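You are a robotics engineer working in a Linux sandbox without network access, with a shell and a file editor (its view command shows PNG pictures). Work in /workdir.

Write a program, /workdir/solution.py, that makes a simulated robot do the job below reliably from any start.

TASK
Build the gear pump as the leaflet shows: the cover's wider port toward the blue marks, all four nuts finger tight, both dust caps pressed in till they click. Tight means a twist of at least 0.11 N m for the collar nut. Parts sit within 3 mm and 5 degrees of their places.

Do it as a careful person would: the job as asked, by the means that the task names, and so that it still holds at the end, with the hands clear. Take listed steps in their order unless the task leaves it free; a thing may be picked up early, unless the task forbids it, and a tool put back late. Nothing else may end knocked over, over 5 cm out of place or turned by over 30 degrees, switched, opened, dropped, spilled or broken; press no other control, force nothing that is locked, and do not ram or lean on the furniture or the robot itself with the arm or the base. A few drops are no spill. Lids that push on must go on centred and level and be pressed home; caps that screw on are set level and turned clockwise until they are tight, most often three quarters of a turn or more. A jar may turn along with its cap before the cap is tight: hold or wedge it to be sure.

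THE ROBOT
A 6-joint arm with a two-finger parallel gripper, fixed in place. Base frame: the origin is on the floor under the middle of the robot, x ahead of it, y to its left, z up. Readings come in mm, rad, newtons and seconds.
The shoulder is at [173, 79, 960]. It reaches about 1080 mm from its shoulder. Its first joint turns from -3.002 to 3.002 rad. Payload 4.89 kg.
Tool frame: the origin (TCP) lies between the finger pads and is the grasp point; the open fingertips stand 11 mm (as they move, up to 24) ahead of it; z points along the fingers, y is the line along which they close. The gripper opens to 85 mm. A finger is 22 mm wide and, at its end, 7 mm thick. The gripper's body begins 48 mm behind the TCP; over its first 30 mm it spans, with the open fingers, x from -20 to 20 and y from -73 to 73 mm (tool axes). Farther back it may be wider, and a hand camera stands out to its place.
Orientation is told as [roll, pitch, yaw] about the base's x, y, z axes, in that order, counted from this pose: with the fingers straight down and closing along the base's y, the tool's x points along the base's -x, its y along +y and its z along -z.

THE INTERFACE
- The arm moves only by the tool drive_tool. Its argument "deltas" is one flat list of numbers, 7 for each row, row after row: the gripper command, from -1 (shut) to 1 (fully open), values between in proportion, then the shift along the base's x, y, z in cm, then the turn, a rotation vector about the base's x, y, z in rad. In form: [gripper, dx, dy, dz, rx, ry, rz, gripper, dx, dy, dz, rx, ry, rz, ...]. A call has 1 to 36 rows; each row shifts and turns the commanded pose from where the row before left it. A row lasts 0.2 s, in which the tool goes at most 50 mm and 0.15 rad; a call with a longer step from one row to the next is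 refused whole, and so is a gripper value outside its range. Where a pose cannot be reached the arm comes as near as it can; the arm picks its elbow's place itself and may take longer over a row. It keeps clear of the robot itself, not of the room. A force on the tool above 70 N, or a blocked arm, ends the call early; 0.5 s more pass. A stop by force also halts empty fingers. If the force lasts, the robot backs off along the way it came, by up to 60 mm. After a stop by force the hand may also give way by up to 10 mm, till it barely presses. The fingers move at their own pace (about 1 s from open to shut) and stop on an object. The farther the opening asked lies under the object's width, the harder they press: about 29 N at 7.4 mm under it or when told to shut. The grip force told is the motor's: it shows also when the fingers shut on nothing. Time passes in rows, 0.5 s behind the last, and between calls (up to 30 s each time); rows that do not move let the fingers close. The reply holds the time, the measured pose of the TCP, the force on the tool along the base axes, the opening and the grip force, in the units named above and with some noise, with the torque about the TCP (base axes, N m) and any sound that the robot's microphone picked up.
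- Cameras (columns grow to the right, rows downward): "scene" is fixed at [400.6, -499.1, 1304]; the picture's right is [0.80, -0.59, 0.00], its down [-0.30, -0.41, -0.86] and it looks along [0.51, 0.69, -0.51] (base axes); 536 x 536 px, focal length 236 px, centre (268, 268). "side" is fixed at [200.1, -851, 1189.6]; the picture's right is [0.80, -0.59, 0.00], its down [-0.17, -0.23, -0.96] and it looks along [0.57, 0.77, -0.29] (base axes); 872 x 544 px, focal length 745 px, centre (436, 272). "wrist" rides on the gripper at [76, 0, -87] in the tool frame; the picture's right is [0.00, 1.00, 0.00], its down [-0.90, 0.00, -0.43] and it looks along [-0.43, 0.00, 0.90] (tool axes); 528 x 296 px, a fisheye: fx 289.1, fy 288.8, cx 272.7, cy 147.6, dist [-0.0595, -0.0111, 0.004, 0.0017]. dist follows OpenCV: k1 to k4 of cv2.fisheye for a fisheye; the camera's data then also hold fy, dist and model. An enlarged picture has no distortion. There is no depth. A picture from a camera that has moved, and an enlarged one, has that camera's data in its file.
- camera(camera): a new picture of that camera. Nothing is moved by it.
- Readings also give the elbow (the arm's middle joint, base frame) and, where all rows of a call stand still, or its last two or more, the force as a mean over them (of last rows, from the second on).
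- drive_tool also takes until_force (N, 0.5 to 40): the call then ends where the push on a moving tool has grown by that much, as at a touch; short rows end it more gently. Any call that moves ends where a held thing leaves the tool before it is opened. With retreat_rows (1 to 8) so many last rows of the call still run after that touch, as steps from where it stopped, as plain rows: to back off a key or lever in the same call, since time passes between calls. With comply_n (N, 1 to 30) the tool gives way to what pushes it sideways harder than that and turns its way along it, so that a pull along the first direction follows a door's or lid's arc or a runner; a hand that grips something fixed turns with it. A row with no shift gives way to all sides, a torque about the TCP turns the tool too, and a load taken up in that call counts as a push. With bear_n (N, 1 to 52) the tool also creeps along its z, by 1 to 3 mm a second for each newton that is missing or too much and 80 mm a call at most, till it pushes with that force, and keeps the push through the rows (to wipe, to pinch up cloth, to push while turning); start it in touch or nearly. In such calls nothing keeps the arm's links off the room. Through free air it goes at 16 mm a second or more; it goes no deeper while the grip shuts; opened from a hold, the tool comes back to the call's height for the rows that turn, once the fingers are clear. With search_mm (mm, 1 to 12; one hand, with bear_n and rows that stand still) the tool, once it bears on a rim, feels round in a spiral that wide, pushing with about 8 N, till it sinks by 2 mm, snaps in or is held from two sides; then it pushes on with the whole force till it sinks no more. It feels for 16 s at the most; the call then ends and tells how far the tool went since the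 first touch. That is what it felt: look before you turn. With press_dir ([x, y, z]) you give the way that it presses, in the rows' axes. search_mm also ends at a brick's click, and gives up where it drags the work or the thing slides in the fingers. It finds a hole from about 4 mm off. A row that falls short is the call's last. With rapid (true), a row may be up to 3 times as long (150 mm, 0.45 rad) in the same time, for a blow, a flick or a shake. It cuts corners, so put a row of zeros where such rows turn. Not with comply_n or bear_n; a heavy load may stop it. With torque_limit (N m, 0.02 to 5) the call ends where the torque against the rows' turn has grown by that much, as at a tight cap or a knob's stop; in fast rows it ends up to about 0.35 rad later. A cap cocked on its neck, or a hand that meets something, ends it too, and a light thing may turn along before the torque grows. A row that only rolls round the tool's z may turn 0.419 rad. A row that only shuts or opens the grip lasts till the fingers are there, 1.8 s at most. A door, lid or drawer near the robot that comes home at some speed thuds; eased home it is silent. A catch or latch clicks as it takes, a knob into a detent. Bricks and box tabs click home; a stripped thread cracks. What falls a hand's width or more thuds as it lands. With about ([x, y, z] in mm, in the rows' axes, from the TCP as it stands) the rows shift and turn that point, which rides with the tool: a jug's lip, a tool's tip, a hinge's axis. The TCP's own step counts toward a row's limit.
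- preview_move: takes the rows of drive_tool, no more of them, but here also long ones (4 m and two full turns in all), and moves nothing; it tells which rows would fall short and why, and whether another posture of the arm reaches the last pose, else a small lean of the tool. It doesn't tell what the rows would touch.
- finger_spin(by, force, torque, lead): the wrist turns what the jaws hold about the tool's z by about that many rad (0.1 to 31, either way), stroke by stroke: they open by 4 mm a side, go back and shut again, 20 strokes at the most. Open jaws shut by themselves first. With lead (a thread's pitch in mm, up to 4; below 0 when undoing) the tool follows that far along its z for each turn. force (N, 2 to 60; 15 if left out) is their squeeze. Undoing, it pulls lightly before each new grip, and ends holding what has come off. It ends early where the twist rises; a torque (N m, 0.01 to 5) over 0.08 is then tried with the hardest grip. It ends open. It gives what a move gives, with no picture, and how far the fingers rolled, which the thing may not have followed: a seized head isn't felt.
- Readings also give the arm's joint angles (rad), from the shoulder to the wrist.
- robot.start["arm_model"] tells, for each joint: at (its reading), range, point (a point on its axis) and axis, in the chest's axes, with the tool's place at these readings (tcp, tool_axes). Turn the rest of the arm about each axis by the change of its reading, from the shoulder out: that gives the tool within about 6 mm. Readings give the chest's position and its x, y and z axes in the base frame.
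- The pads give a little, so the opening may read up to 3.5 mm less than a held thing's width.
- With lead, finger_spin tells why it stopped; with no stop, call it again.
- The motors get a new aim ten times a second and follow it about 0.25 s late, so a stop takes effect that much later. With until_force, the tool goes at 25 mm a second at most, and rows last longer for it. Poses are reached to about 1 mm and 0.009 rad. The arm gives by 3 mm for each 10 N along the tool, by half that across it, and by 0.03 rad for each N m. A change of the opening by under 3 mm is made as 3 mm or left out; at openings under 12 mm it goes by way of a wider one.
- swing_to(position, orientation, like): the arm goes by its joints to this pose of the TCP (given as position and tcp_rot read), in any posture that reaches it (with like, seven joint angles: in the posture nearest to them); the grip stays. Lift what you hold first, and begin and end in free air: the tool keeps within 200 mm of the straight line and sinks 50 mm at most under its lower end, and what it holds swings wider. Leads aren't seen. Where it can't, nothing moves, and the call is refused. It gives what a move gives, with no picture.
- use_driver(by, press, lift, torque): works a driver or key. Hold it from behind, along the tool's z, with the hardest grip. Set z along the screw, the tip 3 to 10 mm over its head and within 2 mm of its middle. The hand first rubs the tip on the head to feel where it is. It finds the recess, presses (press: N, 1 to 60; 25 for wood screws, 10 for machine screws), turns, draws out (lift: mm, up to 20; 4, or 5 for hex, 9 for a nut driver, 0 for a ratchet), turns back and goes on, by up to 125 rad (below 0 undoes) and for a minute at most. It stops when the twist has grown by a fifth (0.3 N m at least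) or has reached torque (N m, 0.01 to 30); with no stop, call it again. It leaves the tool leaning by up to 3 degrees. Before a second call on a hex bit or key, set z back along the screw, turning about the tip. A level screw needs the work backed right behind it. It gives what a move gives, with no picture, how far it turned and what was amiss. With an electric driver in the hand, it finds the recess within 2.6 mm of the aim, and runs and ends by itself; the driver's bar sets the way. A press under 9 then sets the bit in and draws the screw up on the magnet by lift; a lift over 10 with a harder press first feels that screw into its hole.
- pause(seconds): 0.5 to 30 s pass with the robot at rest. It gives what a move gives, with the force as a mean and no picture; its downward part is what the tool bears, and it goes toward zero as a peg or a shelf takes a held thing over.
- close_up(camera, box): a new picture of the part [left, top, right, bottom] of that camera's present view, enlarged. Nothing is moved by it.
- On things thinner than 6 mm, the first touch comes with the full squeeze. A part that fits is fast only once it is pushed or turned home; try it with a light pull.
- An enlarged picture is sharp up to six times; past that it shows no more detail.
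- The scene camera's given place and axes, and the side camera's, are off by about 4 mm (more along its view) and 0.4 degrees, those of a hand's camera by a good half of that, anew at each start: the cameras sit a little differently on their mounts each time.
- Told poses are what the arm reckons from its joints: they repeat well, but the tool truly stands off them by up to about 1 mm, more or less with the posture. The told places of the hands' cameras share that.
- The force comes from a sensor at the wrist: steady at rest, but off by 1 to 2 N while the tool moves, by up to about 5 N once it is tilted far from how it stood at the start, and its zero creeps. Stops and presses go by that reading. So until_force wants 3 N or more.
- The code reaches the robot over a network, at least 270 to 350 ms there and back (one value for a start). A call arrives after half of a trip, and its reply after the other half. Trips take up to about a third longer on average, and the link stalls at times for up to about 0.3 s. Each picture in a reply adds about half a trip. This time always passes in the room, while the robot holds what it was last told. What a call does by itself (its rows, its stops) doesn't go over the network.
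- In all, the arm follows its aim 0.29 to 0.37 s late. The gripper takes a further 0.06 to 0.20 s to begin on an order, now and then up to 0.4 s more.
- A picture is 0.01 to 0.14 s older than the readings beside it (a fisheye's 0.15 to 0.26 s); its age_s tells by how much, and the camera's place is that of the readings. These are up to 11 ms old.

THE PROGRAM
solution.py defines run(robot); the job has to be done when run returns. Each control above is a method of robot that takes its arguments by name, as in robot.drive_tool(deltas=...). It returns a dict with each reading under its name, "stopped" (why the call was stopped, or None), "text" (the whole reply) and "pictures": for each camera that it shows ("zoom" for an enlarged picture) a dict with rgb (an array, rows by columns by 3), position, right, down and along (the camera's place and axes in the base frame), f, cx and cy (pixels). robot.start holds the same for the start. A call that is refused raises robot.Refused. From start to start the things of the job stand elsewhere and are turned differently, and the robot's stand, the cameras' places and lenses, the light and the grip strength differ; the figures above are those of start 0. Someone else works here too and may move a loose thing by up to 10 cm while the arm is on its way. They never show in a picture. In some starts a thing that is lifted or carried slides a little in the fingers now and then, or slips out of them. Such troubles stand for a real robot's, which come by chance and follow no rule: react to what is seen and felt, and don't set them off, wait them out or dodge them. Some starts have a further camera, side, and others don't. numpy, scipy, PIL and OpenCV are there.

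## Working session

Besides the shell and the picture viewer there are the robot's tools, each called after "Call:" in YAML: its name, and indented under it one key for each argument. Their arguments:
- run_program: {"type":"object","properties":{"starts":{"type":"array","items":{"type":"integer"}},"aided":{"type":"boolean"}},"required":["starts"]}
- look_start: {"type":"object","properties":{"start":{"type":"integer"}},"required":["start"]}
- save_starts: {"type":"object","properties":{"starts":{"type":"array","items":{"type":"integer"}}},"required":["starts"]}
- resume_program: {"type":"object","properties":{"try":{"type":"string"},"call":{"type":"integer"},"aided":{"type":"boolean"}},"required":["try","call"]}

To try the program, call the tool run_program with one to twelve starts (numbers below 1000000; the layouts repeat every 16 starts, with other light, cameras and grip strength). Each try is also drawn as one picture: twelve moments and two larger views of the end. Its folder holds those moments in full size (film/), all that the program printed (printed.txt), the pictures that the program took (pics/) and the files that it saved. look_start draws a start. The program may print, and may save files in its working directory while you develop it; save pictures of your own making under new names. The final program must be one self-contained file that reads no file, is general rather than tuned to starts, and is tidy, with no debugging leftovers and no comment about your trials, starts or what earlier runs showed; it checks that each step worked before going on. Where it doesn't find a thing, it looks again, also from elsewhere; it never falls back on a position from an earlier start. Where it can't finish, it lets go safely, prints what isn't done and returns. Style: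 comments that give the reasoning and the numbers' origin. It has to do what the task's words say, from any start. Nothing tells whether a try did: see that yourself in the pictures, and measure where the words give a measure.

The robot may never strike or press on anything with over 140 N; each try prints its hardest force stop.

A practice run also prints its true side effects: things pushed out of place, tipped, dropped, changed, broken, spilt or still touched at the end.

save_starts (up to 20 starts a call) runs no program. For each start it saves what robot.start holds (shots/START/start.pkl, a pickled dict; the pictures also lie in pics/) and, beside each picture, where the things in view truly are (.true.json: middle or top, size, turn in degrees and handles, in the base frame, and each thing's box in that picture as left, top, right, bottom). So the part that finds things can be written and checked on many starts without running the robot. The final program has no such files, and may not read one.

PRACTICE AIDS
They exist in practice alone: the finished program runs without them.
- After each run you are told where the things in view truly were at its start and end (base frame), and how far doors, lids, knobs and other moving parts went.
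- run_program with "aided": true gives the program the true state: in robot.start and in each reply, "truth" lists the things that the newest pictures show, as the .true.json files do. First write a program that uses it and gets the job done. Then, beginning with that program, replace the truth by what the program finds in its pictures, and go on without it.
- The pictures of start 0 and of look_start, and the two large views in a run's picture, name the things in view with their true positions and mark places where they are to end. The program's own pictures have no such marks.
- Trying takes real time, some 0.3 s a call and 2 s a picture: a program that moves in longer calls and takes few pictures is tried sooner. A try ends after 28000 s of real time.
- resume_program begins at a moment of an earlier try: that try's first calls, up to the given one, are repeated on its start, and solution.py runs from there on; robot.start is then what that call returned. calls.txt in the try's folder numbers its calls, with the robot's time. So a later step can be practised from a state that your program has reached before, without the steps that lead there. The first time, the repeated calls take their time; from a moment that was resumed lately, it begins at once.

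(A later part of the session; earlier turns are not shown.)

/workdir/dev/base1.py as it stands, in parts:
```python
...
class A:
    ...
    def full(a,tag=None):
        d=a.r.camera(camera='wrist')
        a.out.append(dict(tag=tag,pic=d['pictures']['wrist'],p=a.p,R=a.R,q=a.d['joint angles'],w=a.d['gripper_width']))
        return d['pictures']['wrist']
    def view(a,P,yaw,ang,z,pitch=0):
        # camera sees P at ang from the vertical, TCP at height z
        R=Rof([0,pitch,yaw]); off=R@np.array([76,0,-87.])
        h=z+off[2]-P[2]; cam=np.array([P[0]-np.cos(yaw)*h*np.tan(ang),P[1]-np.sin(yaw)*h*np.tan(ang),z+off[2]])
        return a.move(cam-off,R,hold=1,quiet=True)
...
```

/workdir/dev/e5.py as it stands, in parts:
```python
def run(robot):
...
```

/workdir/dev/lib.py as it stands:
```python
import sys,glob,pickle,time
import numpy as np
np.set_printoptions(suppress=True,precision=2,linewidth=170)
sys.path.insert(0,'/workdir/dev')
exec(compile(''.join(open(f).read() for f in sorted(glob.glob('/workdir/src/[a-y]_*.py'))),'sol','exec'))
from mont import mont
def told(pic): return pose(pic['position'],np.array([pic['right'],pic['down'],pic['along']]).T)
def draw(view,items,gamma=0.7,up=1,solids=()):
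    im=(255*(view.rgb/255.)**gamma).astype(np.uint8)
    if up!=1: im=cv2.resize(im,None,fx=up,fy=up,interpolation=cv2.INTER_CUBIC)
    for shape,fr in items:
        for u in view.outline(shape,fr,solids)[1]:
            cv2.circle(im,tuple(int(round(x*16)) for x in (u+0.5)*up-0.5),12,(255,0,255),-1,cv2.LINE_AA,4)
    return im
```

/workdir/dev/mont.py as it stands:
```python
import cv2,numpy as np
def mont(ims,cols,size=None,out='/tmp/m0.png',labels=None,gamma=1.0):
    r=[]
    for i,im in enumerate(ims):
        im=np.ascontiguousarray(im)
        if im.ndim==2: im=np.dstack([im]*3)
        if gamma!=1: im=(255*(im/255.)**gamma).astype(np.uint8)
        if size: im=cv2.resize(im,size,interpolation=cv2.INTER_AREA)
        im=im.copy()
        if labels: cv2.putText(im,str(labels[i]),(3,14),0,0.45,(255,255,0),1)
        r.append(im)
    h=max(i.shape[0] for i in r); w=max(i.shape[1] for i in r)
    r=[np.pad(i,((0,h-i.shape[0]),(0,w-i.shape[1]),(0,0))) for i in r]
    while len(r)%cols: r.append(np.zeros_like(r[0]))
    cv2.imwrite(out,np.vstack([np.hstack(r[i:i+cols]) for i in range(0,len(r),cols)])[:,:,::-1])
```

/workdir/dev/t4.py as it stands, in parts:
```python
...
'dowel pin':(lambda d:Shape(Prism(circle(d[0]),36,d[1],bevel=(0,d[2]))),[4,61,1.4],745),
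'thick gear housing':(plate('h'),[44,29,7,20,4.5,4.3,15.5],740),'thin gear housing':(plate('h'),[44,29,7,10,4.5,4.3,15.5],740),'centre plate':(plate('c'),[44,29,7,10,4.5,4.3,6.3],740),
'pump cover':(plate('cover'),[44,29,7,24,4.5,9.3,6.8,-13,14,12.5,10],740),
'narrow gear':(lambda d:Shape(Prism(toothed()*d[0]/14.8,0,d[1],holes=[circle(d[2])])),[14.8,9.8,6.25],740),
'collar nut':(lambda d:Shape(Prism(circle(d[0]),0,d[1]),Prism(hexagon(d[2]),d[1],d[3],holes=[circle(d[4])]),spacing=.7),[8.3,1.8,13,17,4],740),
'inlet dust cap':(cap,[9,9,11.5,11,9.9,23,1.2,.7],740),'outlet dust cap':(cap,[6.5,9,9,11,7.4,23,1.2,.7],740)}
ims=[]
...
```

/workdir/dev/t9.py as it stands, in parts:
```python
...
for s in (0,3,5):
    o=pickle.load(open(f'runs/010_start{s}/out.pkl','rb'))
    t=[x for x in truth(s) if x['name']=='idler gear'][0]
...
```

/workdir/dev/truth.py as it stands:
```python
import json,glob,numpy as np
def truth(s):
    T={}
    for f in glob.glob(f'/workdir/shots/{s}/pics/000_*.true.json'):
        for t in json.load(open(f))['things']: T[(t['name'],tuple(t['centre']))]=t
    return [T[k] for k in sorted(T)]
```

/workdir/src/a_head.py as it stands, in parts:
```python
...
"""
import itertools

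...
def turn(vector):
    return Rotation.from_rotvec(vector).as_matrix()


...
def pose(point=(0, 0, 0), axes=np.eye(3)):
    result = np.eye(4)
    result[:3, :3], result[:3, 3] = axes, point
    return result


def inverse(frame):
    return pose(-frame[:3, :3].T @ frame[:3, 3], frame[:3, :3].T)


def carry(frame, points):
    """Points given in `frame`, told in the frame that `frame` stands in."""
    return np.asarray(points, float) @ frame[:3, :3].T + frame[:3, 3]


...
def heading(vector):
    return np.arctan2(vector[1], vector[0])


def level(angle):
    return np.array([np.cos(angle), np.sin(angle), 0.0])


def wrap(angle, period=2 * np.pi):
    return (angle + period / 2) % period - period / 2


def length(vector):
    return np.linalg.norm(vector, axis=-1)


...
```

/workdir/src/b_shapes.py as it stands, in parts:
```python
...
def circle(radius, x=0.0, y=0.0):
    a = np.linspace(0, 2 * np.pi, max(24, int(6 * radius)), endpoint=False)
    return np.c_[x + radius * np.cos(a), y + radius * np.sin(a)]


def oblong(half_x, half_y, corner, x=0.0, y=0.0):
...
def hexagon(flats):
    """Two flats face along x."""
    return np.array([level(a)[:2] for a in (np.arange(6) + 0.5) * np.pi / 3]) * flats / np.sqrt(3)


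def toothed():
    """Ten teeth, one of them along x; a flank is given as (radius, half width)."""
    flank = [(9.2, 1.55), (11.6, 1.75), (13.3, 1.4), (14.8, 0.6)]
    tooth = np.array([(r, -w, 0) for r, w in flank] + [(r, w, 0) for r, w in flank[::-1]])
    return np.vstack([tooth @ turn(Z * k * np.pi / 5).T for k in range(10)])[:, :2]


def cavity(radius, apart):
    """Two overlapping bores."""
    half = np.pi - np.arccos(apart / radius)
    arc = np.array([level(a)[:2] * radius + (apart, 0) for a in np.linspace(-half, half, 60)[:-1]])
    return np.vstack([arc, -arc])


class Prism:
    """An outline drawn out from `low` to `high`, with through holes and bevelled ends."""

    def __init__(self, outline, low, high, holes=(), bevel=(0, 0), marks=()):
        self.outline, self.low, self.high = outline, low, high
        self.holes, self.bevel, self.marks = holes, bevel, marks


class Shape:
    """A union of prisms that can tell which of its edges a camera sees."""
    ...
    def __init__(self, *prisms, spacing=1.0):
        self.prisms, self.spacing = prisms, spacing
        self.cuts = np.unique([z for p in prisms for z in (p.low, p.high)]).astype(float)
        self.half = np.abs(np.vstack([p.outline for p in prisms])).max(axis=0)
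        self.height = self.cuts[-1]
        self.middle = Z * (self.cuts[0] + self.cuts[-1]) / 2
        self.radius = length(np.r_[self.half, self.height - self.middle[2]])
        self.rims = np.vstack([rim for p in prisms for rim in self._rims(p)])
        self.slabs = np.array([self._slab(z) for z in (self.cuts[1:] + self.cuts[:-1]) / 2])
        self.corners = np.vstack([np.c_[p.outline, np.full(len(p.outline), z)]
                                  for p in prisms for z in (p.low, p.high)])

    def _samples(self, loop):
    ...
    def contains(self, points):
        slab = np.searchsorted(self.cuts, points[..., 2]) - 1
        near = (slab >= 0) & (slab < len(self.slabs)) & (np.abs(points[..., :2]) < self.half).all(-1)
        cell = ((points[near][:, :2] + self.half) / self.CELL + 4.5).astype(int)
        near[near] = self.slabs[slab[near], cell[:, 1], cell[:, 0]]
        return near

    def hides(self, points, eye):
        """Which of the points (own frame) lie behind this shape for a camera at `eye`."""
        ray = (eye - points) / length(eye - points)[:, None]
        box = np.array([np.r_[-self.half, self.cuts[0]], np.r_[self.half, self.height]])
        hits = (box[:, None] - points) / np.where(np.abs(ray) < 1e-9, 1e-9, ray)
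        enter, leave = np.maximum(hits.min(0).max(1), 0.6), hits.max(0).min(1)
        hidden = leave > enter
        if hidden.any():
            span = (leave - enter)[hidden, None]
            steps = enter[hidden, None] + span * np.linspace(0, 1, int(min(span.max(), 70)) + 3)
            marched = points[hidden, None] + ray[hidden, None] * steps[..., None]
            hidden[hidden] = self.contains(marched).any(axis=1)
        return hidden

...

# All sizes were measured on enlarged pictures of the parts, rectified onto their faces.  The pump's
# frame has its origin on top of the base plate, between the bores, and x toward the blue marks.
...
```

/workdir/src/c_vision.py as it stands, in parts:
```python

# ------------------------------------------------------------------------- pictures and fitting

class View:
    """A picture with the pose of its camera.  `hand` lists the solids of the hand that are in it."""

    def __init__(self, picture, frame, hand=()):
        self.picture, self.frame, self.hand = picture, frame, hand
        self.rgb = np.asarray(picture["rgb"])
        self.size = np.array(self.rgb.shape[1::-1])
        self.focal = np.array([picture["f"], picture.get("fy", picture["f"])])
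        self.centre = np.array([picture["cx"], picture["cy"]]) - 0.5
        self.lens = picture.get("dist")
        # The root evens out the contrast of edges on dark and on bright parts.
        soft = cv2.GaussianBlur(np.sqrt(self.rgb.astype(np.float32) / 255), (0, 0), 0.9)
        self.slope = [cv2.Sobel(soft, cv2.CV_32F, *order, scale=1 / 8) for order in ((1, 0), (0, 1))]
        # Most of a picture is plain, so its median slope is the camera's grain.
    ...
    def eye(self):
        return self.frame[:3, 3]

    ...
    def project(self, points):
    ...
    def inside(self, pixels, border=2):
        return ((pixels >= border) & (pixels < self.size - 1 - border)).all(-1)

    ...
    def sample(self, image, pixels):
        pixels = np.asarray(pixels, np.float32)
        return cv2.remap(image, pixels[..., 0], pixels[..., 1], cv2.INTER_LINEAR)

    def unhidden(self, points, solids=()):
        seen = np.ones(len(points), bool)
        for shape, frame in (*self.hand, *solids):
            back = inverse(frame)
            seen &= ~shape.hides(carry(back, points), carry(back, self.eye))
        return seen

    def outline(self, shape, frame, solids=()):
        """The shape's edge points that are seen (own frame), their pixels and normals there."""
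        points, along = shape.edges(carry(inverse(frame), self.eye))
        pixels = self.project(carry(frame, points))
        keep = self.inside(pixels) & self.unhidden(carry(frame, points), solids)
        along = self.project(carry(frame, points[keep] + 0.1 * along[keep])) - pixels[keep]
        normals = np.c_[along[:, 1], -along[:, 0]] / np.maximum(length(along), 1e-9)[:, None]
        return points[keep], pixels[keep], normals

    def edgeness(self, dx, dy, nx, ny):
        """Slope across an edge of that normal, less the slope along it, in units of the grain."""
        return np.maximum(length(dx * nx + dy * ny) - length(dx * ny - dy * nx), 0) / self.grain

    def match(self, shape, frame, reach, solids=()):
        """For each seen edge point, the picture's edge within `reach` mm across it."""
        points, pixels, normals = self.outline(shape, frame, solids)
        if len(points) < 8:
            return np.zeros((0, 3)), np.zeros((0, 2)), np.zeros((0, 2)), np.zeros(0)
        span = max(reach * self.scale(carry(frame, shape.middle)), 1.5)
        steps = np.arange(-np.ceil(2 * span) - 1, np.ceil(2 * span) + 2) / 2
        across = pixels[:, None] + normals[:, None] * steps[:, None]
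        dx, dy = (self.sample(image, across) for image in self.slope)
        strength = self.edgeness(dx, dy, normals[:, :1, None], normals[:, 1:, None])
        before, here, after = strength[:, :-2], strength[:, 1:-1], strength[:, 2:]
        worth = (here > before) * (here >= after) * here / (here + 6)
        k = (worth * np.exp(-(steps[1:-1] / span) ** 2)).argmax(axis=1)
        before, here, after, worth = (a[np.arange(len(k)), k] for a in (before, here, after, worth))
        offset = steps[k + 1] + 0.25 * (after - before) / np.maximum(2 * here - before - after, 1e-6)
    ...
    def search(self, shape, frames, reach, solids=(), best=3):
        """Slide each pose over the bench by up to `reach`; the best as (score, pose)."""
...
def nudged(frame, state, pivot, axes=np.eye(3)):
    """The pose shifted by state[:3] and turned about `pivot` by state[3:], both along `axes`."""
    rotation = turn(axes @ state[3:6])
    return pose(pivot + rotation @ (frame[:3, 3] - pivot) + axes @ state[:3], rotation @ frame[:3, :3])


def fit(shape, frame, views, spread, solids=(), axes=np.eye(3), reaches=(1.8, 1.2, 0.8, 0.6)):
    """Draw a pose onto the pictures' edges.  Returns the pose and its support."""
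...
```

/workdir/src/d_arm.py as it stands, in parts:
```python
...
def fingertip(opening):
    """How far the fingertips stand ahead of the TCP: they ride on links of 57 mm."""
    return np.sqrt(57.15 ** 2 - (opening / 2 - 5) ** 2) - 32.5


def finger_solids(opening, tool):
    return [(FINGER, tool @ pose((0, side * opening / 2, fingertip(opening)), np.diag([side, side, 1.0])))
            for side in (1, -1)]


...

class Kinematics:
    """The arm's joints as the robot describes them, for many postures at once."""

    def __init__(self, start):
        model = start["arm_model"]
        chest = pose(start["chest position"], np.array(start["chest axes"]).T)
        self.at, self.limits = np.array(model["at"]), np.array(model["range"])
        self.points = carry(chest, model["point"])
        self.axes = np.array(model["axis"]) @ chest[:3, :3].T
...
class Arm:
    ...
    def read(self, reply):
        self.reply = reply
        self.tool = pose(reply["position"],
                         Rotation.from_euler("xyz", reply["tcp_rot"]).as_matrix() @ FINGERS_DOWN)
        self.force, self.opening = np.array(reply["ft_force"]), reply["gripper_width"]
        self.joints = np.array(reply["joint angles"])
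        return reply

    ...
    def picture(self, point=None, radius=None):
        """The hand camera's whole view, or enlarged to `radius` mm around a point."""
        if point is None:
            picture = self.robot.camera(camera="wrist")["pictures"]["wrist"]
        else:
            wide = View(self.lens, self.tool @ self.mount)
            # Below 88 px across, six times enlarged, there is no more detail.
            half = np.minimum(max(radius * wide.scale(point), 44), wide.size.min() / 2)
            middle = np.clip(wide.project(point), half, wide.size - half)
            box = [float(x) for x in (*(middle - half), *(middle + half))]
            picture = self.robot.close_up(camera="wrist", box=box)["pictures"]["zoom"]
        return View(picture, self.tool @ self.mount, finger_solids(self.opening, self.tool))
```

```bash
cd /workdir && python3 - <<'E'
s=open('src/b_shapes.py').read()
i=s.index('# All sizes were measured')
s=s[:i]
s=s.replace('''    """Two flats face along x."""
    return np.array([level(a)[:2] for a in (np.arange(6) + 0.5) * np.pi / 3]) * flats / np.sqrt(3)''','''    """Two flats face along y."""
    return np.array([level(a)[:2] for a in np.arange(6) * np.pi / 3]) * flats / np.sqrt(3)''')
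s=s.replace("flank = [(9.2, 1.55), (11.6, 1.75), (13.3, 1.4), (14.8, 0.6)]","flank = [(9.3, 1.55), (11.75, 1.75), (13.5, 1.4), (15.0, 0.6)]")
s=s.replace('''        self.corners = np.vstack([np.c_[p.outline, np.full(len(p.outline), z)]
                                  for p in prisms for z in (p.low, p.high)])
''','''        self.corners = [np.vstack([np.c_[p.outline, np.full(len(p.outline), z)] for z in (p.low, p.high)])
                        for p in prisms]
        cells = lattice(np.r_[-self.half, self.cuts[0]] + 0.5, np.r_[self.half, self.height] - 0.5, 1.3 * spacing)
        self.filling = cells[self.contains(cells)]
''')
s=s.replace('''class Prism:''','''def lattice(low, high, spacing):
    """Points that fill a box, its faces included."""
    ticks = [np.linspace(a, b, int(np.ceil((b - a) / spacing)) + 1) for a, b in zip(low, high)]
    return np.stack(np.meshgrid(*ticks), -1).reshape(-1, len(ticks))


def through_box(points, rays, low, high):
    """How far along each ray it enters and leaves the box."""
    hits = (np.array([low, high])[:, None] - points) / np.where(np.abs(rays) < 1e-9, 1e-9, rays)
    return np.maximum(hits.min(0).max(1), 0.6), hits.max(0).min(1)


class Prism:''')
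s=s.replace('''        box = np.array([np.r_[-self.half, self.cuts[0]], np.r_[self.half, self.height]])
        hits = (box[:, None] - points) / np.where(np.abs(ray) < 1e-9, 1e-9, ray)
        enter, leave = np.maximum(hits.min(0).max(1), 0.6), hits.max(0).min(1)
''','''        enter, leave = through_box(points, ray, np.r_[-self.half, self.cuts[0]], np.r_[self.half, self.height])
''')
s+='''# ---------------------------------------------------------------------------------------- parts

# Colours, as the logarithms of red / green and blue / green less those of the bench's paint.
UNSEEN, GREEN, GREY, WARM, RED, BLUE = range(6)
HUES = [(GREY, 0.22, 0.15), (WARM, 0.45, -0.2), (WARM, 0.4, -0.7), (RED, 1.1, 0.0), (BLUE, -0.3, 0.6)]


class Kind:
    """A sort of thing, and how it is gripped when it stands the right way up.

    The fingers close along its own y on `width`, their tips at its own height `tips`.  It looks the
    same after a turn by `period` (0 if round).  On its side it rests on the rim `lying`: that rim's
    height and radius, and the angle by which the top end droops.
    """

    def __init__(self, name, shape, colour, period, width=0.0, tips=0.0, lying=None, reversible=False):
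        self.name, self.shape, self.colour, self.period = name, shape, colour, period
        self.width, self.tips, self.reversible = width, tips, reversible
        self.rests = {"standing": np.eye(4)}
        if lying:
            at, radius, droop = lying
            axes = turn(Y * droop) @ np.c_[Y, Z, X]
            self.rests["lying"] = pose(axes @ (0, radius, -at), axes)
        if width and not reversible:
            self.rests["inverted"] = pose(Z * shape.height, turn(X * np.pi))


# All sizes were measured on enlarged pictures of the parts, rectified onto their faces.  The pump's
# frame has its origin on top of the base plate, between the bores, and x toward the blue marks.
STUDS = [(34, 20), (-34, -20), (34, -20), (-34, 20)]  # crosswise, the order for the nuts
STUD_TOP = 76.1
DOWEL, BORE = 36.0, 12.75
DECK = 46.0  # top of the base plate over the bench
WIDE_PORT, NARROW_PORT = 13.3, -13.9
RACK_TOP = 38.7
TOOTH = np.pi / 5
PLATE = oblong(43.8, 28.9, 7)
STUD_HOLES = [circle(4.4, x, y) for x, y in STUDS]
PLATE_HOLES = STUD_HOLES + [circle(4.25, x) for x in (DOWEL, -DOWEL)]


def shaft_gear(below):
    return Shape(Prism(circle(6), 0, below, bevel=(1.5, 0)), Prism(toothed(), below, below + 19.6),
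                 Prism(circle(6), below + 19.6, below + 46.5, bevel=(0, 1.5)))


def plate(height, **details):
    return Shape(Prism(PLATE, 0, height, **details), spacing=1.5)


def dust_cap(plug, flange, head):
    return Shape(Prism(circle(plug), 0, 8.5, bevel=(1.3, 0)), Prism(circle(flange), 8.5, 10.5),
                 Prism(circle(head), 10.5, 22.9), spacing=0.8)


FIXTURE = Kind("base", Shape(
    Prism(oblong(95.1, 50.2, 7), -DECK, -38.2, marks=[oblong(8, 25, 2, 82), oblong(18, 7, 2, 52, 41.4)]),
    *[Prism(oblong(10.6, 29.7, 1, x), -38.2, -19.2) for x in (52.8, -52.8)],
    Prism(oblong(65.9, 32.7, 10), -19.2, 0,
          holes=[circle(r, side * x) for r, x in ((4.1, DOWEL), (6.2, BORE)) for side in (1, -1)]),
    *[Prism(circle(8.8, x), 0, 1.5) for x in (56, -56)],
    *[Prism(circle(3.7, x, y), 0, STUD_TOP, bevel=(0, 1.3)) for x, y in STUDS], spacing=1.5), WARM, 2 * np.pi)
FIXTURE.rests["standing"] = pose(Z * DECK)
RACK = Kind("rack", Shape(Prism(oblong(97.3, 22.5, 2), 0, RACK_TOP, holes=[
    circle(r, x) for r, x in ((6.6, -71.3), (6.6, -15.7), (4.9, 32.3), (4.9, 74.3))]), spacing=2), WARM, 2 * np.pi)
PIN = Kind("dowel pin", Shape(Prism(circle(4), 0, 61, bevel=(1.5, 1.5)), spacing=0.7), GREY, 0,
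           width=8, tips=46, lying=(30.5, 4, 0), reversible=True)
DRIVE = Kind("drive gear", shaft_gear(32.7), GREY, TOOTH, width=12, tips=59, lying=(42.5, 14.4, 0))
IDLER = Kind("idler gear", shaft_gear(12.7), GREY, TOOTH, width=12, tips=39, lying=(22.5, 14.4, 0))
THICK = Kind("thick housing", plate(19.9, holes=PLATE_HOLES + [cavity(15.43, BORE)]), GREY, np.pi,
             width=57.8, tips=4, reversible=True)
THIN = Kind("thin housing", plate(10, holes=PLATE_HOLES + [cavity(15.43, BORE)]), GREY, np.pi,
            width=57.8, tips=1.5, reversible=True)
CENTRE = Kind("centre plate", plate(10, holes=PLATE_HOLES + [circle(6.27, x) for x in (BORE, -BORE)]), WARM, np.pi,
              width=57.8, tips=1.5, reversible=True)
COVER = Kind("cover", plate(23.7, holes=STUD_HOLES, marks=[
    circle(r, x) for r, x in ((9.5, WIDE_PORT), (12.7, WIDE_PORT), (6.7, NARROW_PORT), (10.15, NARROW_PORT))]),
    GREY, 2 * np.pi, width=57.8, tips=6)
NARROW = Kind("narrow gear", Shape(Prism(toothed(), 0, 9.5, holes=[circle(6.4)])), GREY, TOOTH,
              width=28.9, tips=1.8, reversible=True)
NUT = Kind("collar nut", Shape(Prism(circle(8.55), 0, 1.75), Prism(hexagon(13), 1.75, 16.4, holes=[circle(4)]),
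                               spacing=0.7), WARM, np.pi / 3, width=13, tips=4.5, lying=(1.75, 8.55, 0.14))
BLUE_CAP = Kind("blue cap", dust_cap(9.2, 11.5, 9.7), BLUE, 0, width=19.4, tips=12, lying=(10.5, 11.5, 0.14))
RED_CAP = Kind("red cap", dust_cap(6.5, 8.95, 7.4), RED, 0, width=14.8, tips=12, lying=(10.5, 8.95, 0.12))
# What the rack holds: the kind, the hole's place along the rack, and the height of the part's foot.
RACK_HOLES = [(DRIVE, -71.3, RACK_TOP - 32.7), (IDLER, -15.7, RACK_TOP - 12.7), (PIN, 32.3, 5.0), (PIN, 74.3, 5.0)]


class Thing:
    def __init__(self, kind, frame, rest="standing", support=0.0):
        self.kind, self.frame, self.rest, self.support = kind, frame, rest, support
        self.shape = kind.shape

    @property
    def middle(self):
        return carry(self.frame, self.shape.middle)
'''
open('src/b_shapes.py','w').write(s)

s=open('src/c_vision.py').read()
s=s.replace('''    """A picture with the pose of its camera.  `hand` lists the solids of the hand that are in it."""

    def __init__(self, picture, frame, hand=()):
        self.picture, self.frame, self.hand = picture, frame, hand
''','''    """A picture whose camera sits at `mount` on `tool`; `hand` lists the hand's boxes on that tool."""

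    def __init__(self, picture, tool, mount=np.eye(4), hand=()):
        self.picture, self.tool, self.frame, self.hand = picture, tool, tool @ mount, hand
''')
s=s.replace('''        seen = np.ones(len(points), bool)
        for shape, frame in (*self.hand, *solids):
            back = inverse(frame)
            seen &= ~shape.hides(carry(back, points), carry(back, self.eye))
        return seen
''','''        seen = np.ones(len(points), bool)
        local = carry(inverse(self.tool), points)
        rays = carry(inverse(self.tool), self.eye) - local
        for low, high in self.hand:
            enter, leave = through_box(local, rays / length(rays)[:, None], low - 0.3, high + 0.3)
            seen &= leave < enter
        for thing in solids:
            back = inverse(thing.frame)
            seen &= ~thing.shape.hides(carry(back, points), carry(back, self.eye))
        return seen

    def silhouette(self, clouds, border):
        """Which pixels the clouds' convex hulls cover, with `border` pixels to spare."""
        mask = np.zeros(self.rgb.shape[:2], np.uint8)
        for cloud in clouds:
            cloud = cloud[(cloud - self.eye) @ self.frame[:3, 2] > 10]
            if len(cloud):
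                cv2.fillConvexPoly(mask, cv2.convexHull(np.round(self.project(cloud)).astype(np.int32)), 1)
        return cv2.dilate(mask, disc(border)) > 0

    @functools.cached_property
    def colours(self):
        """Each pixel's colour class.  Hues count from the bench's, which takes out the camera's cast."""
        soft = np.log(cv2.GaussianBlur(self.rgb.astype(np.float32), (0, 0), 1.0) + 6)  # +6 calms dark pixels
        hue = soft[..., ::2] - soft[..., 1:2]
        paint = hue[(hue[..., 0] < -0.14) & (hue[..., 1] < 0.03) & (hue[..., 1] > hue[..., 0])]
        hue -= np.median(paint, axis=0) if len(paint) > 0.03 * soft[..., 0].size else (-0.27, -0.11)
        nearest = np.argmin([length(hue - np.float32(known[1:])) for known in HUES], axis=0)
        colours = np.array([known[0] for known in HUES], np.uint8)[nearest]
        colours[length(hue) < 0.13] = GREEN  # shade and gloss move the paint's hue by up to 0.1
        colours[self.silhouette([carry(self.tool, lattice(*box, 15)) for box in self.hand], 8)] = UNSEEN
        return colours
''')
s=s.replace('''# ------------------------------------------------------------------------- pictures and fitting

''','''# ------------------------------------------------------------------------- pictures and fitting

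def disc(radius):
    return cv2.getStructuringElement(cv2.MORPH_ELLIPSE, (2 * int(radius) + 1,) * 2)


''')
open('src/c_vision.py','w').write(s)

s=open('src/a_head.py').read().replace('import itertools','import functools\nimport itertools')
open('src/a_head.py','w').write(s)

s=open('src/d_arm.py').read()
i=s.index('def finger_solids'); j=s.index('class Kinematics')
s=s[:i]+'''def hand_boxes(opening):
    """The hand as boxes in the tool frame, measured on pictures of it from two sides.

    The last three, the two cameras' housings and the gripper's base, are out of the camera's view.
    """
    y, z = opening / 2, fingertip(opening)
    finger = [((-11, y, z - 38), (11, y + 6.8, z)),  # pad
              ((-7.5, y + 6.8, z - 38), (7.5, y + 14.5, z - 6)),  # its back
              ((-14, y, z - 60), (14, y + 18, z - 38)),  # knuckles
              ((-14, y + 18, z - 60), (14, y + 34, z - 44)),
              ((-19.5, 0, z - 78), (19.5, min(y + 44, 73), z - 60)),  # links
              ((-19.5, 0, -105), (19.5, 73, z - 78))]
    other = [((a[0], -b[1], a[2]), (b[0], -a[1], b[2])) for a, b in finger]
    return np.array(finger + other + [((-20, -25, -105), (20, 25, -48)), ((-57, -20, -122), (-30, 20, -84)),
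                                      ((38, -16, -125), (101, 16, -84)), ((-38, -38, -150), (38, 38, -104))])


'''+s[j:]
s=s.replace("wide = View(self.lens, self.tool @ self.mount)","wide = View(self.lens, self.tool, self.mount)")
s=s.replace("return View(picture, self.tool @ self.mount, finger_solids(self.opening, self.tool))","return View(picture, self.tool, self.mount, hand_boxes(self.opening)[:-3])")
open('src/d_arm.py','w').write(s)
E
cat > dev/t10.py <<'E'
from lib import *
PAL=np.array([[0,0,0],[40,110,60],[200,200,200],[230,170,30],[255,0,0],[0,80,255]],np.uint8)
def load(s,run='011'):
    o=pickle.load(open(f'runs/{run}_start{s}/out.pkl','rb'))
    return [View(e['pic'],e['tool'],inverse(e['tool'])@e['frame'],hand_boxes(e['w'])[:-3]) for e in o if e['tag']=='survey'],o[-1]['start']
if __name__=='__main__':
    vs,_=load(21); v2,_=load(18)
    sel=[vs[3],vs[4],vs[5],v2[10]]
    mont([v.rgb for v in sel]+[PAL[v.colours] for v in sel],4,size=(440,440))
E
time python3 dev/t10.py
```

```text
real	0m2.050s
user	0m1.787s
sys	0m0.381s
```

View /tmp/m0.png

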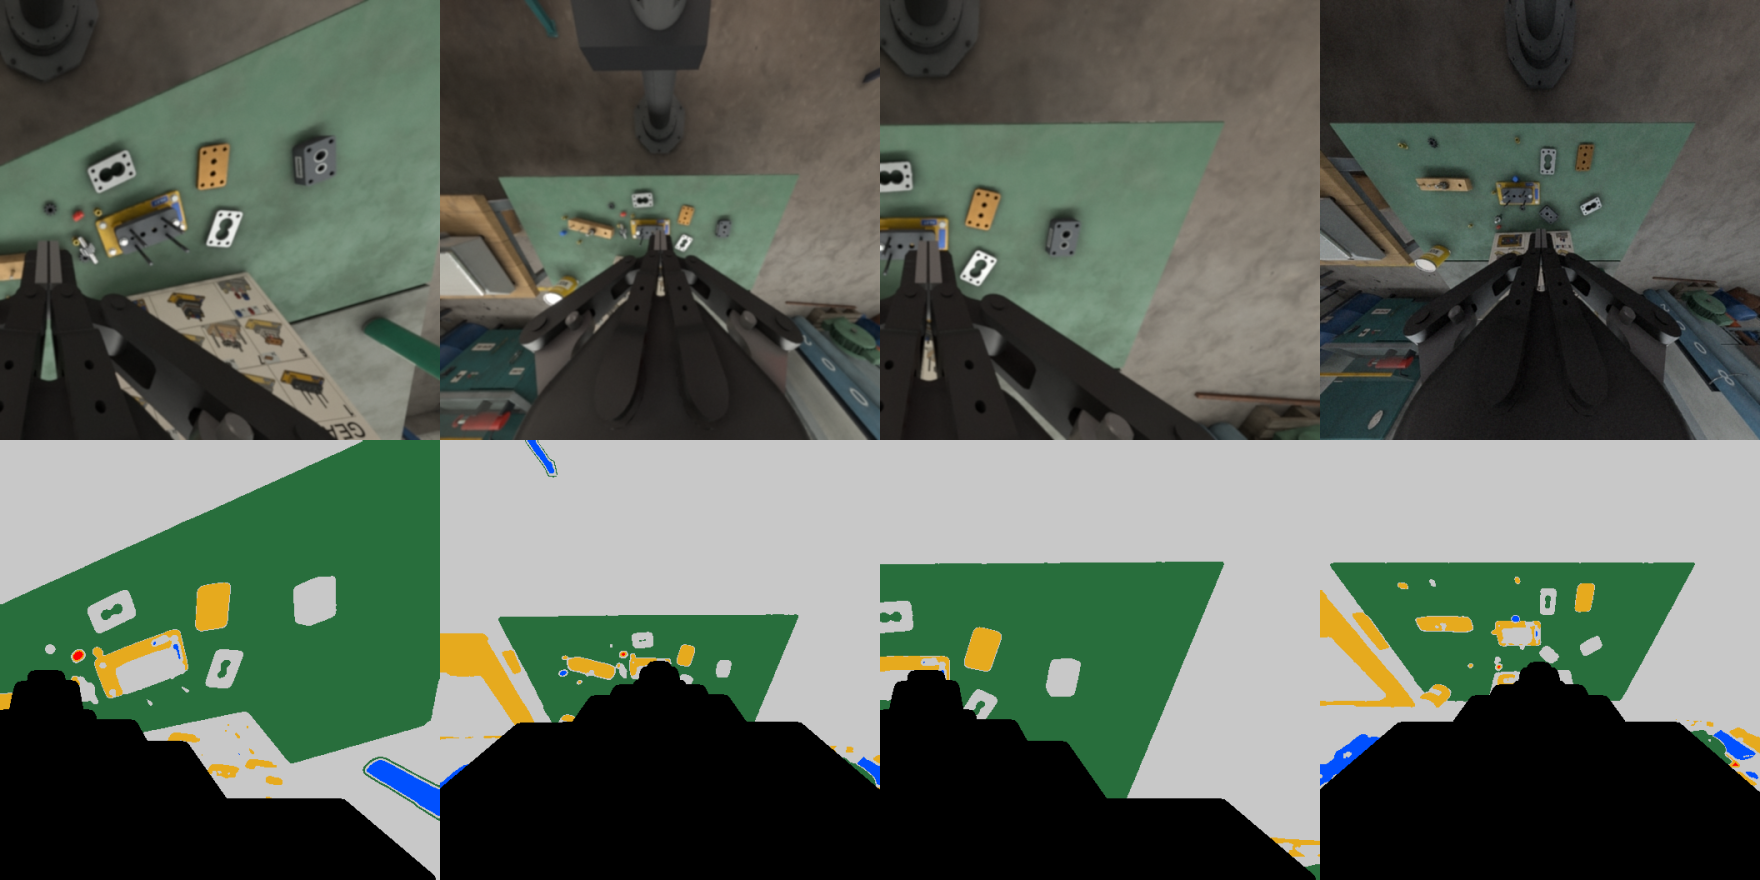

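```bash
cd /workdir && cat > src/e_scene.py <<'E'


# ------------------------------------------------------------------------------------ the bench

BENCH = 740.0  # height of the bench top


class Grid:
    """Square cells over the part of the bench that the arm can reach."""
    CELL = 2.0

    def __init__(self, low, high):
        self.low, self.size = np.array(low[:2]), tuple(((high - low)[:2] / self.CELL).astype(int))

    def blank(self, kind=np.uint8):
        return np.zeros(self.size[::-1], kind)

    def cells(self, points):
        cells = np.round((points[..., :2] - self.low) / self.CELL).astype(int)
        return np.clip(cells, 0, np.array(self.size) - 1)

    def point(self, cell, z=BENCH):
        return np.r_[self.low + self.CELL * np.array(cell), z]

    def spread(self, view, image, z):
        """What a picture without distortion shows of each cell, were the bench at height z."""
        lens = np.array([[view.focal[0], 0, view.centre[0]], [0, view.focal[1], view.centre[1]], [0, 0, 1]])
        plane = np.c_[self.CELL * X, self.CELL * Y, self.point((0, 0), z) - view.eye]
        return cv2.warpPerspective(image, lens @ view.frame[:3, :3].T @ plane, self.size,
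                                   flags=cv2.INTER_NEAREST | cv2.WARP_INVERSE_MAP)


def resting(kind, rest, point, yaw):
    return pose((point[0], point[1], BENCH), turn(Z * yaw)) @ kind.rests[rest]


def yaws(kind, rest, step):
    """The turns on the bench that give different looks, so spaced that no edge moves over `step` mm."""
    period = kind.period if rest != "lying" else np.pi if kind.reversible else 2 * np.pi
    reach = length(kind.shape.half) if rest != "lying" else kind.shape.radius
    return np.linspace(0, period, max(1, int(np.ceil(period * reach / step))), endpoint=False)


def slack(kind, rest, shift, yaw):
    """The spread of a fit for a thing that rests on the bench."""
    return [shift, shift, 0.3, 0, 0, yaw if kind.period or rest == "lying" else 0]


def likeness(thing, views, solids=()):
    """How much of what the pictures show of a thing has its colour."""
    points = carry(thing.frame, thing.shape.filling[::len(thing.shape.filling) // 300 + 1])
    votes = np.zeros(6)
    for view in views:
        pixels = view.project(points)
        pixels = pixels[view.inside(pixels) & view.unhidden(points, solids)].astype(int)
        votes += np.bincount(view.colours[pixels[:, 1], pixels[:, 0]], minlength=6)
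    return votes[thing.kind.colour] / max(votes[GREEN:].sum(), 1)


class Survey:
    """Tells from a set of pictures what lies where on the bench, the large things first."""

    def __init__(self, views, grid):
        self.views, self.grid, self.things = views, grid, []
        self.colours = [view.colours.copy() for view in views]
        self.shares = {}
        green = cv2.erode((self.share(0)[GREEN] > 0.5).astype(np.uint8), disc(8))
        self.bench = grid.blank()
        if green.any():
            cv2.fillConvexPoly(self.bench, cv2.convexHull(cv2.findNonZero(green)), 1)

    def share(self, height):
        """For each colour and cell, the share of the pictures that show it there at that height."""
        if height not in self.shares:
            votes = np.zeros((6, *self.grid.size[::-1]), np.uint8)
            for view, colours in zip(self.views, self.colours):
                votes += self.grid.spread(view, colours, BENCH + height) == np.arange(6)[:, None, None]
            self.shares[height] = votes / np.maximum(votes[GREEN:].sum(axis=0), 1).astype(np.float32)
        return self.shares[height]

    def accept(self, thing):
        """From now on the thing's pixels are explained and speak for nothing else."""
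        self.things.append(thing)
        self.shares = {}
        for view, colours in zip(self.views, self.colours):
            colours[view.silhouette([carry(thing.frame, c) for c in thing.shape.corners], 2)] = UNSEEN

    def hints(self, kind, rest, count):
        """Places and turns where a patch of the kind's size and colour stands out from the green."""
        body = carry(kind.rests[rest], kind.shape.filling)
        layers, sizes = np.unique(np.round(body[:, 2] / 7), return_counts=True)
        height = 7 * layers[np.argmax(sizes >= 0.7 * sizes.max())]  # its lowest wide section
        body = body[np.abs(body[:, 2] - height) < 4]
        share = self.share(height)
        taken = share[GREY:].sum(axis=0) * self.bench
        half = int(length(body[:, :2]).max() / Grid.CELL) + 7
        best, best_yaw = self.grid.blank(np.float32), self.grid.blank(np.float32)
        for yaw in yaws(kind, rest, 9):
            inner = np.zeros((2 * half + 1,) * 2, np.uint8)
            cells = np.round(body @ turn(Z * yaw).T / Grid.CELL).astype(int) + half
            inner[cells[:, 1], cells[:, 0]] = 1
            inner = cv2.morphologyEx(inner, cv2.MORPH_CLOSE, disc(2))
            ring = cv2.dilate(inner, disc(6)) - cv2.dilate(inner, disc(2))
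            score = cv2.filter2D(taken, -1, inner / inner.sum() - ring / ring.sum())
            score *= cv2.filter2D(share[kind.colour], -1, inner / inner.sum()) > 0.2
            best_yaw[score > best] = yaw
            best = np.maximum(best, score)
        for _ in range(count):
            _, score, _, cell = cv2.minMaxLoc(best)
            if score < 0.3:
                return
            cv2.circle(best, cell, int(kind.shape.half.min() / Grid.CELL) + 3, 0, -1)
            yield resting(kind, rest, self.grid.point(cell), best_yaw[cell[::-1]])

    def best_views(self, thing, count):
        def worth(view):
            points = carry(thing.frame, thing.shape.filling[::len(thing.shape.filling) // 60 + 1])
            seen = view.inside(view.project(points), 6) & view.unhidden(points, self.things)
            return seen.mean() ** 3 / length(view.eye - thing.middle)
        return [view for view in sorted(self.views, key=worth, reverse=True)[:count] if worth(view) > 0]

    def examine(self, kind, rest, frame, count=3):
        """The thing that best fits the pictures near a hint, from the best `count` of them."""
        views = self.best_views(Thing(kind, frame), count)
        if not views:
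            return Thing(kind, frame, rest)
        return recognise(kind, rest, frame, views, 8, self.things)

    def find(self, wanted, rests=("standing",), count=3):
        """Accept the best fitting things, up to the wanted number of each kind."""
        found = [self.examine(kind, rest, frame, count) for kind, number in wanted.items() if number
                 for rest in rests if rest in kind.rests for frame in self.hints(kind, rest, number + 3)]
        for thing in sorted(found, key=lambda thing: -thing.support):
            if (thing.support > 0.45 and sum(t.kind is thing.kind for t in self.things) < wanted[thing.kind]
                    and not any(overlap(thing, other) for other in self.things)):
                self.accept(thing)


def overlap(thing, other):
    points = carry(inverse(other.frame) @ thing.frame, thing.shape.filling)
    return length(thing.middle - other.middle) < 8 or other.shape.contains(points).mean() > 0.15


def recognise(kind, rest, frame, views, reach, solids):
    """Search the first picture within `reach` of a pose, then fit the best finds to all pictures."""
    period = kind.period if rest != "lying" else 2 * np.pi
    turns = yaws(kind, rest, 2.5)
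    if period >= np.pi:  # a long thing's direction is known, but not which end is which
        turns = turns[np.abs(wrap(turns, np.pi)) < 0.25]
    middle = carry(frame, kind.shape.middle)
    frames = [nudged(frame, np.r_[0, 0, 0, Z * yaw], middle) for yaw in turns]
    found = [Thing(kind, frame, rest)]
    for _, frame in views[0].search(kind.shape, frames, reach, solids):
        frame, support = fit(kind.shape, frame, views, slack(kind, rest, 3, 0.08), solids)
        found.append(Thing(kind, frame, rest, support))
    best = max(found, key=lambda thing: thing.support)
    best.support *= min(1.0, likeness(best, views, solids) / 0.35)
    return best
E
cat > dev/t11.py <<'E'
from lib import *
from truth import truth
NAMES={'dowel pin':PIN,'drive gear':DRIVE,'idler gear':IDLER,'thick gear housing':THICK,'thin gear housing':THIN,'centre plate':CENTRE,'pump cover':COVER,'narrow gear':NARROW,'collar nut':NUT,'inlet dust cap':BLUE_CAP,'outlet dust cap':RED_CAP}
def pin(e):
    v=View(e['pic'],e['frame']); f=400
    pic=dict(f=f,cx=400,cy=280)
    xy=(np.stack(np.meshgrid(np.arange(800),np.arange(420)),-1)+0.5-(400,280))/f
    P=carry(e['frame'],np.concatenate([xy,np.ones((420,800,1))],-1))
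    px=v.project(P); pic['rgb']=v.sample(v.rgb,px)
    w=View(pic,e['tool'],inverse(e['tool'])@e['frame'],hand_boxes(0)[:-3]); w.colours[~v.inside(px)]=0
    return w
for s in map(int,sys.argv[1:]):
    o=pickle.load(open(f'runs/010_start{s}/out.pkl','rb'))
    vs=[pin(e) for e in o if e['tag']=='survey']
    t0=time.time()
    S=Survey(vs,Grid(np.array([50,-800.]),np.array([1250,1000.])))
    S.find({FIXTURE:1},count=1); S.find({RACK:1},count=1)
    S.find({THICK:1,THIN:1,CENTRE:1,COVER:1},count=1)
    S.find({DRIVE:1},('standing','lying'),count=1)
    S.find({NARROW:2,NUT:4,BLUE_CAP:1,RED_CAP:1},('standing','lying'),count=1)
    print('start',s,'t',round(time.time()-t0,1))
    for t in S.things:
        c=[x for x in truth(s) if NAMES[x['name']] is t.kind]
        d=min([length(np.array(x['centre'])-t.middle) for x in c],default=0)
        print('  ',t.kind.name,t.rest,t.middle.round(0),round(t.support,2),'err',round(d,1))
E
python3 dev/t11.py 5 2
```

```text
start 5 t 33.6
   centre plate standing [656. 122. 745.] 0.62 err 3.8
   thick housing standing [580. -78. 750.] 0.53 err 2.7
   thin housing standing [812. 125. 745.] 0.46 err 2.8
   blue cap standing [ 744. -488.  751.] 0.64 err 1.7
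   collar nut standing [ 656. -131.  748.] 0.56 err 2.1
   collar nut standing [ 666. -458.  748.] 0.5 err 3.7
   collar nut standing [ 797. -427.  748.] 0.45 err 1.6
start 2 t 35.6
   centre plate standing [738. 175. 745.] 0.69 err 2.4
   thin housing standing [943. 241. 745.] 0.56 err 284.4
   cover standing [982.  42. 752.] 0.56 err 0.7
   thick housing standing [746.  36. 750.] 0.5 err 281.2
   collar nut standing [ 700. -518.  748.] 0.53 err 1.6
   collar nut lying [1052. -374.  748.] 0.49 err 2.2
   collar nut standing [684. -86. 748.] 0.49 err 1.6
```

```bash
cd /workdir && sed -i 's/^for s in map(int,sys.argv\[1:\]):/for s in map(int,sys.argv[1:] if __name__=="__main__" else []):/' dev/t11.py && cat > dev/t12.py <<'E'
from t11 import *
import cProfile,pstats
ims=[]
def go():
  for s in (5,2,3):
    o=pickle.load(open(f'runs/010_start{s}/out.pkl','rb'))
    vs=[pin(e) for e in o if e['tag']=='survey']
    S=Survey(vs,Grid(np.array([50,-800.]),np.array([1250,1000.])))
    for K in (FIXTURE,RACK):
      for fr in S.hints(K,'standing',2):
        t=S.examine(K,'standing',fr,1); v=S.best_views(t,1)[0]
        print(s,K.name,fr[:3,3],np.degrees(heading(fr[:3,0])),t.frame[:3,3],np.degrees(heading(t.frame[:3,0])),t.support,likeness(t,[v]))
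        c=v.project(t.middle).astype(int)*2; im=np.pad(draw(v,[(K.shape,t.frame)],up=2),((200,200),(200,200),(0,0)))
        ims.append(im[c[1]:c[1]+400,c[0]:c[0]+400])
cProfile.run('go()','/tmp/prof'); pstats.Stats('/tmp/prof').sort_stats('tottime').print_stats(8)
mont(ims,4)
E
python3 dev/t12.py | cut -c1-150
```

```text
5 base [730. -48. 786.] 90.00000250447816 [727.96 -49.59 786.07] 89.83649050104476 0.3607854335882866 0.19172932330827067
5 base [ 734. -338.  786.] 71.05263427513425 [ 733.8  -346.89  786.  ] 83.21671571228457 0.037477148080438755 0.39166666666666666
5 rack [694. -50. 740.] 92.5714252930154 [701.06 -54.9  740.01] 88.65717953045043 0.29285714285714287 0.436241610738255
5 rack [ 706. -326.  740.] 72.00000200358254 [ 713.32 -331.03  740.02] -104.46725417057517 0.2222222222222222 0.9794520547945206
2 base [880. -98. 786.] 90.00000250447816 [879.84 -99.11 785.93] 90.07864085408386 0.2083360593964655 0.14381270903010032
2 base [ 854. -404.  786.] -94.73684478918524 [ 861.75 -403.59  786.  ] 89.47466957858276 0.16049382716049382 0.44816053511705684
2 rack [1186. -192.  740.] 82.28571364829897 [1184.04 -198.93  740.  ] 91.81379018728319 0.3875 0.5054347826086957
2 rack [1112. -158.  740.] 92.5714252930154 [1122.12 -159.57  739.99] 92.46795352912544 0.3085803085803086 0.3076923076923077
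3 base [518. 374. 786.] -42.63157191320574 [516.49 374.23 786.07] 135.09919059038324 0.2821431469034891 0.14381270903010032
3 base [734. 134. 786.] 151.5789458347513 [732.08 132.95 786.  ] 159.09866502929054 0.16081330868761554 0.6879194630872483
3 rack [726. 128. 740.] 159.42856805914514 [728.88 126.36 740.15] -19.684433237826383 0.8389261744966443 0.9328859060402684
3 rack [494. 352. 740.] 133.71428553225945 [500.29 351.68 740.02] 134.86252708227423 0.3309178743961353 0.42953020134228187
Mon Dec 28 05:45:37 2026    /tmp/prof

         3340571 function calls (3336629 primitive calls) in 57.948 seconds

   Ordered by: internal time
   List reduced from 304 to 8 due to restriction <8>

   ncalls  tottime  percall  cumtime  percall filename:lineno(function)
      876   38.983    0.045   38.983    0.045 {filter2D}
    95845    4.257    0.000    4.257    0.000 {method 'reduce' of 'numpy.ufunc' objects}
      684    2.788    0.004    3.698    0.005 sol:173(contains)
      684    1.067    0.002    4.993    0.007 sol:180(hides)
       18    0.957    0.053   40.433    2.246 sol:747(hints)
       30    0.771    0.026    2.642    0.088 sol:390(colours)
```

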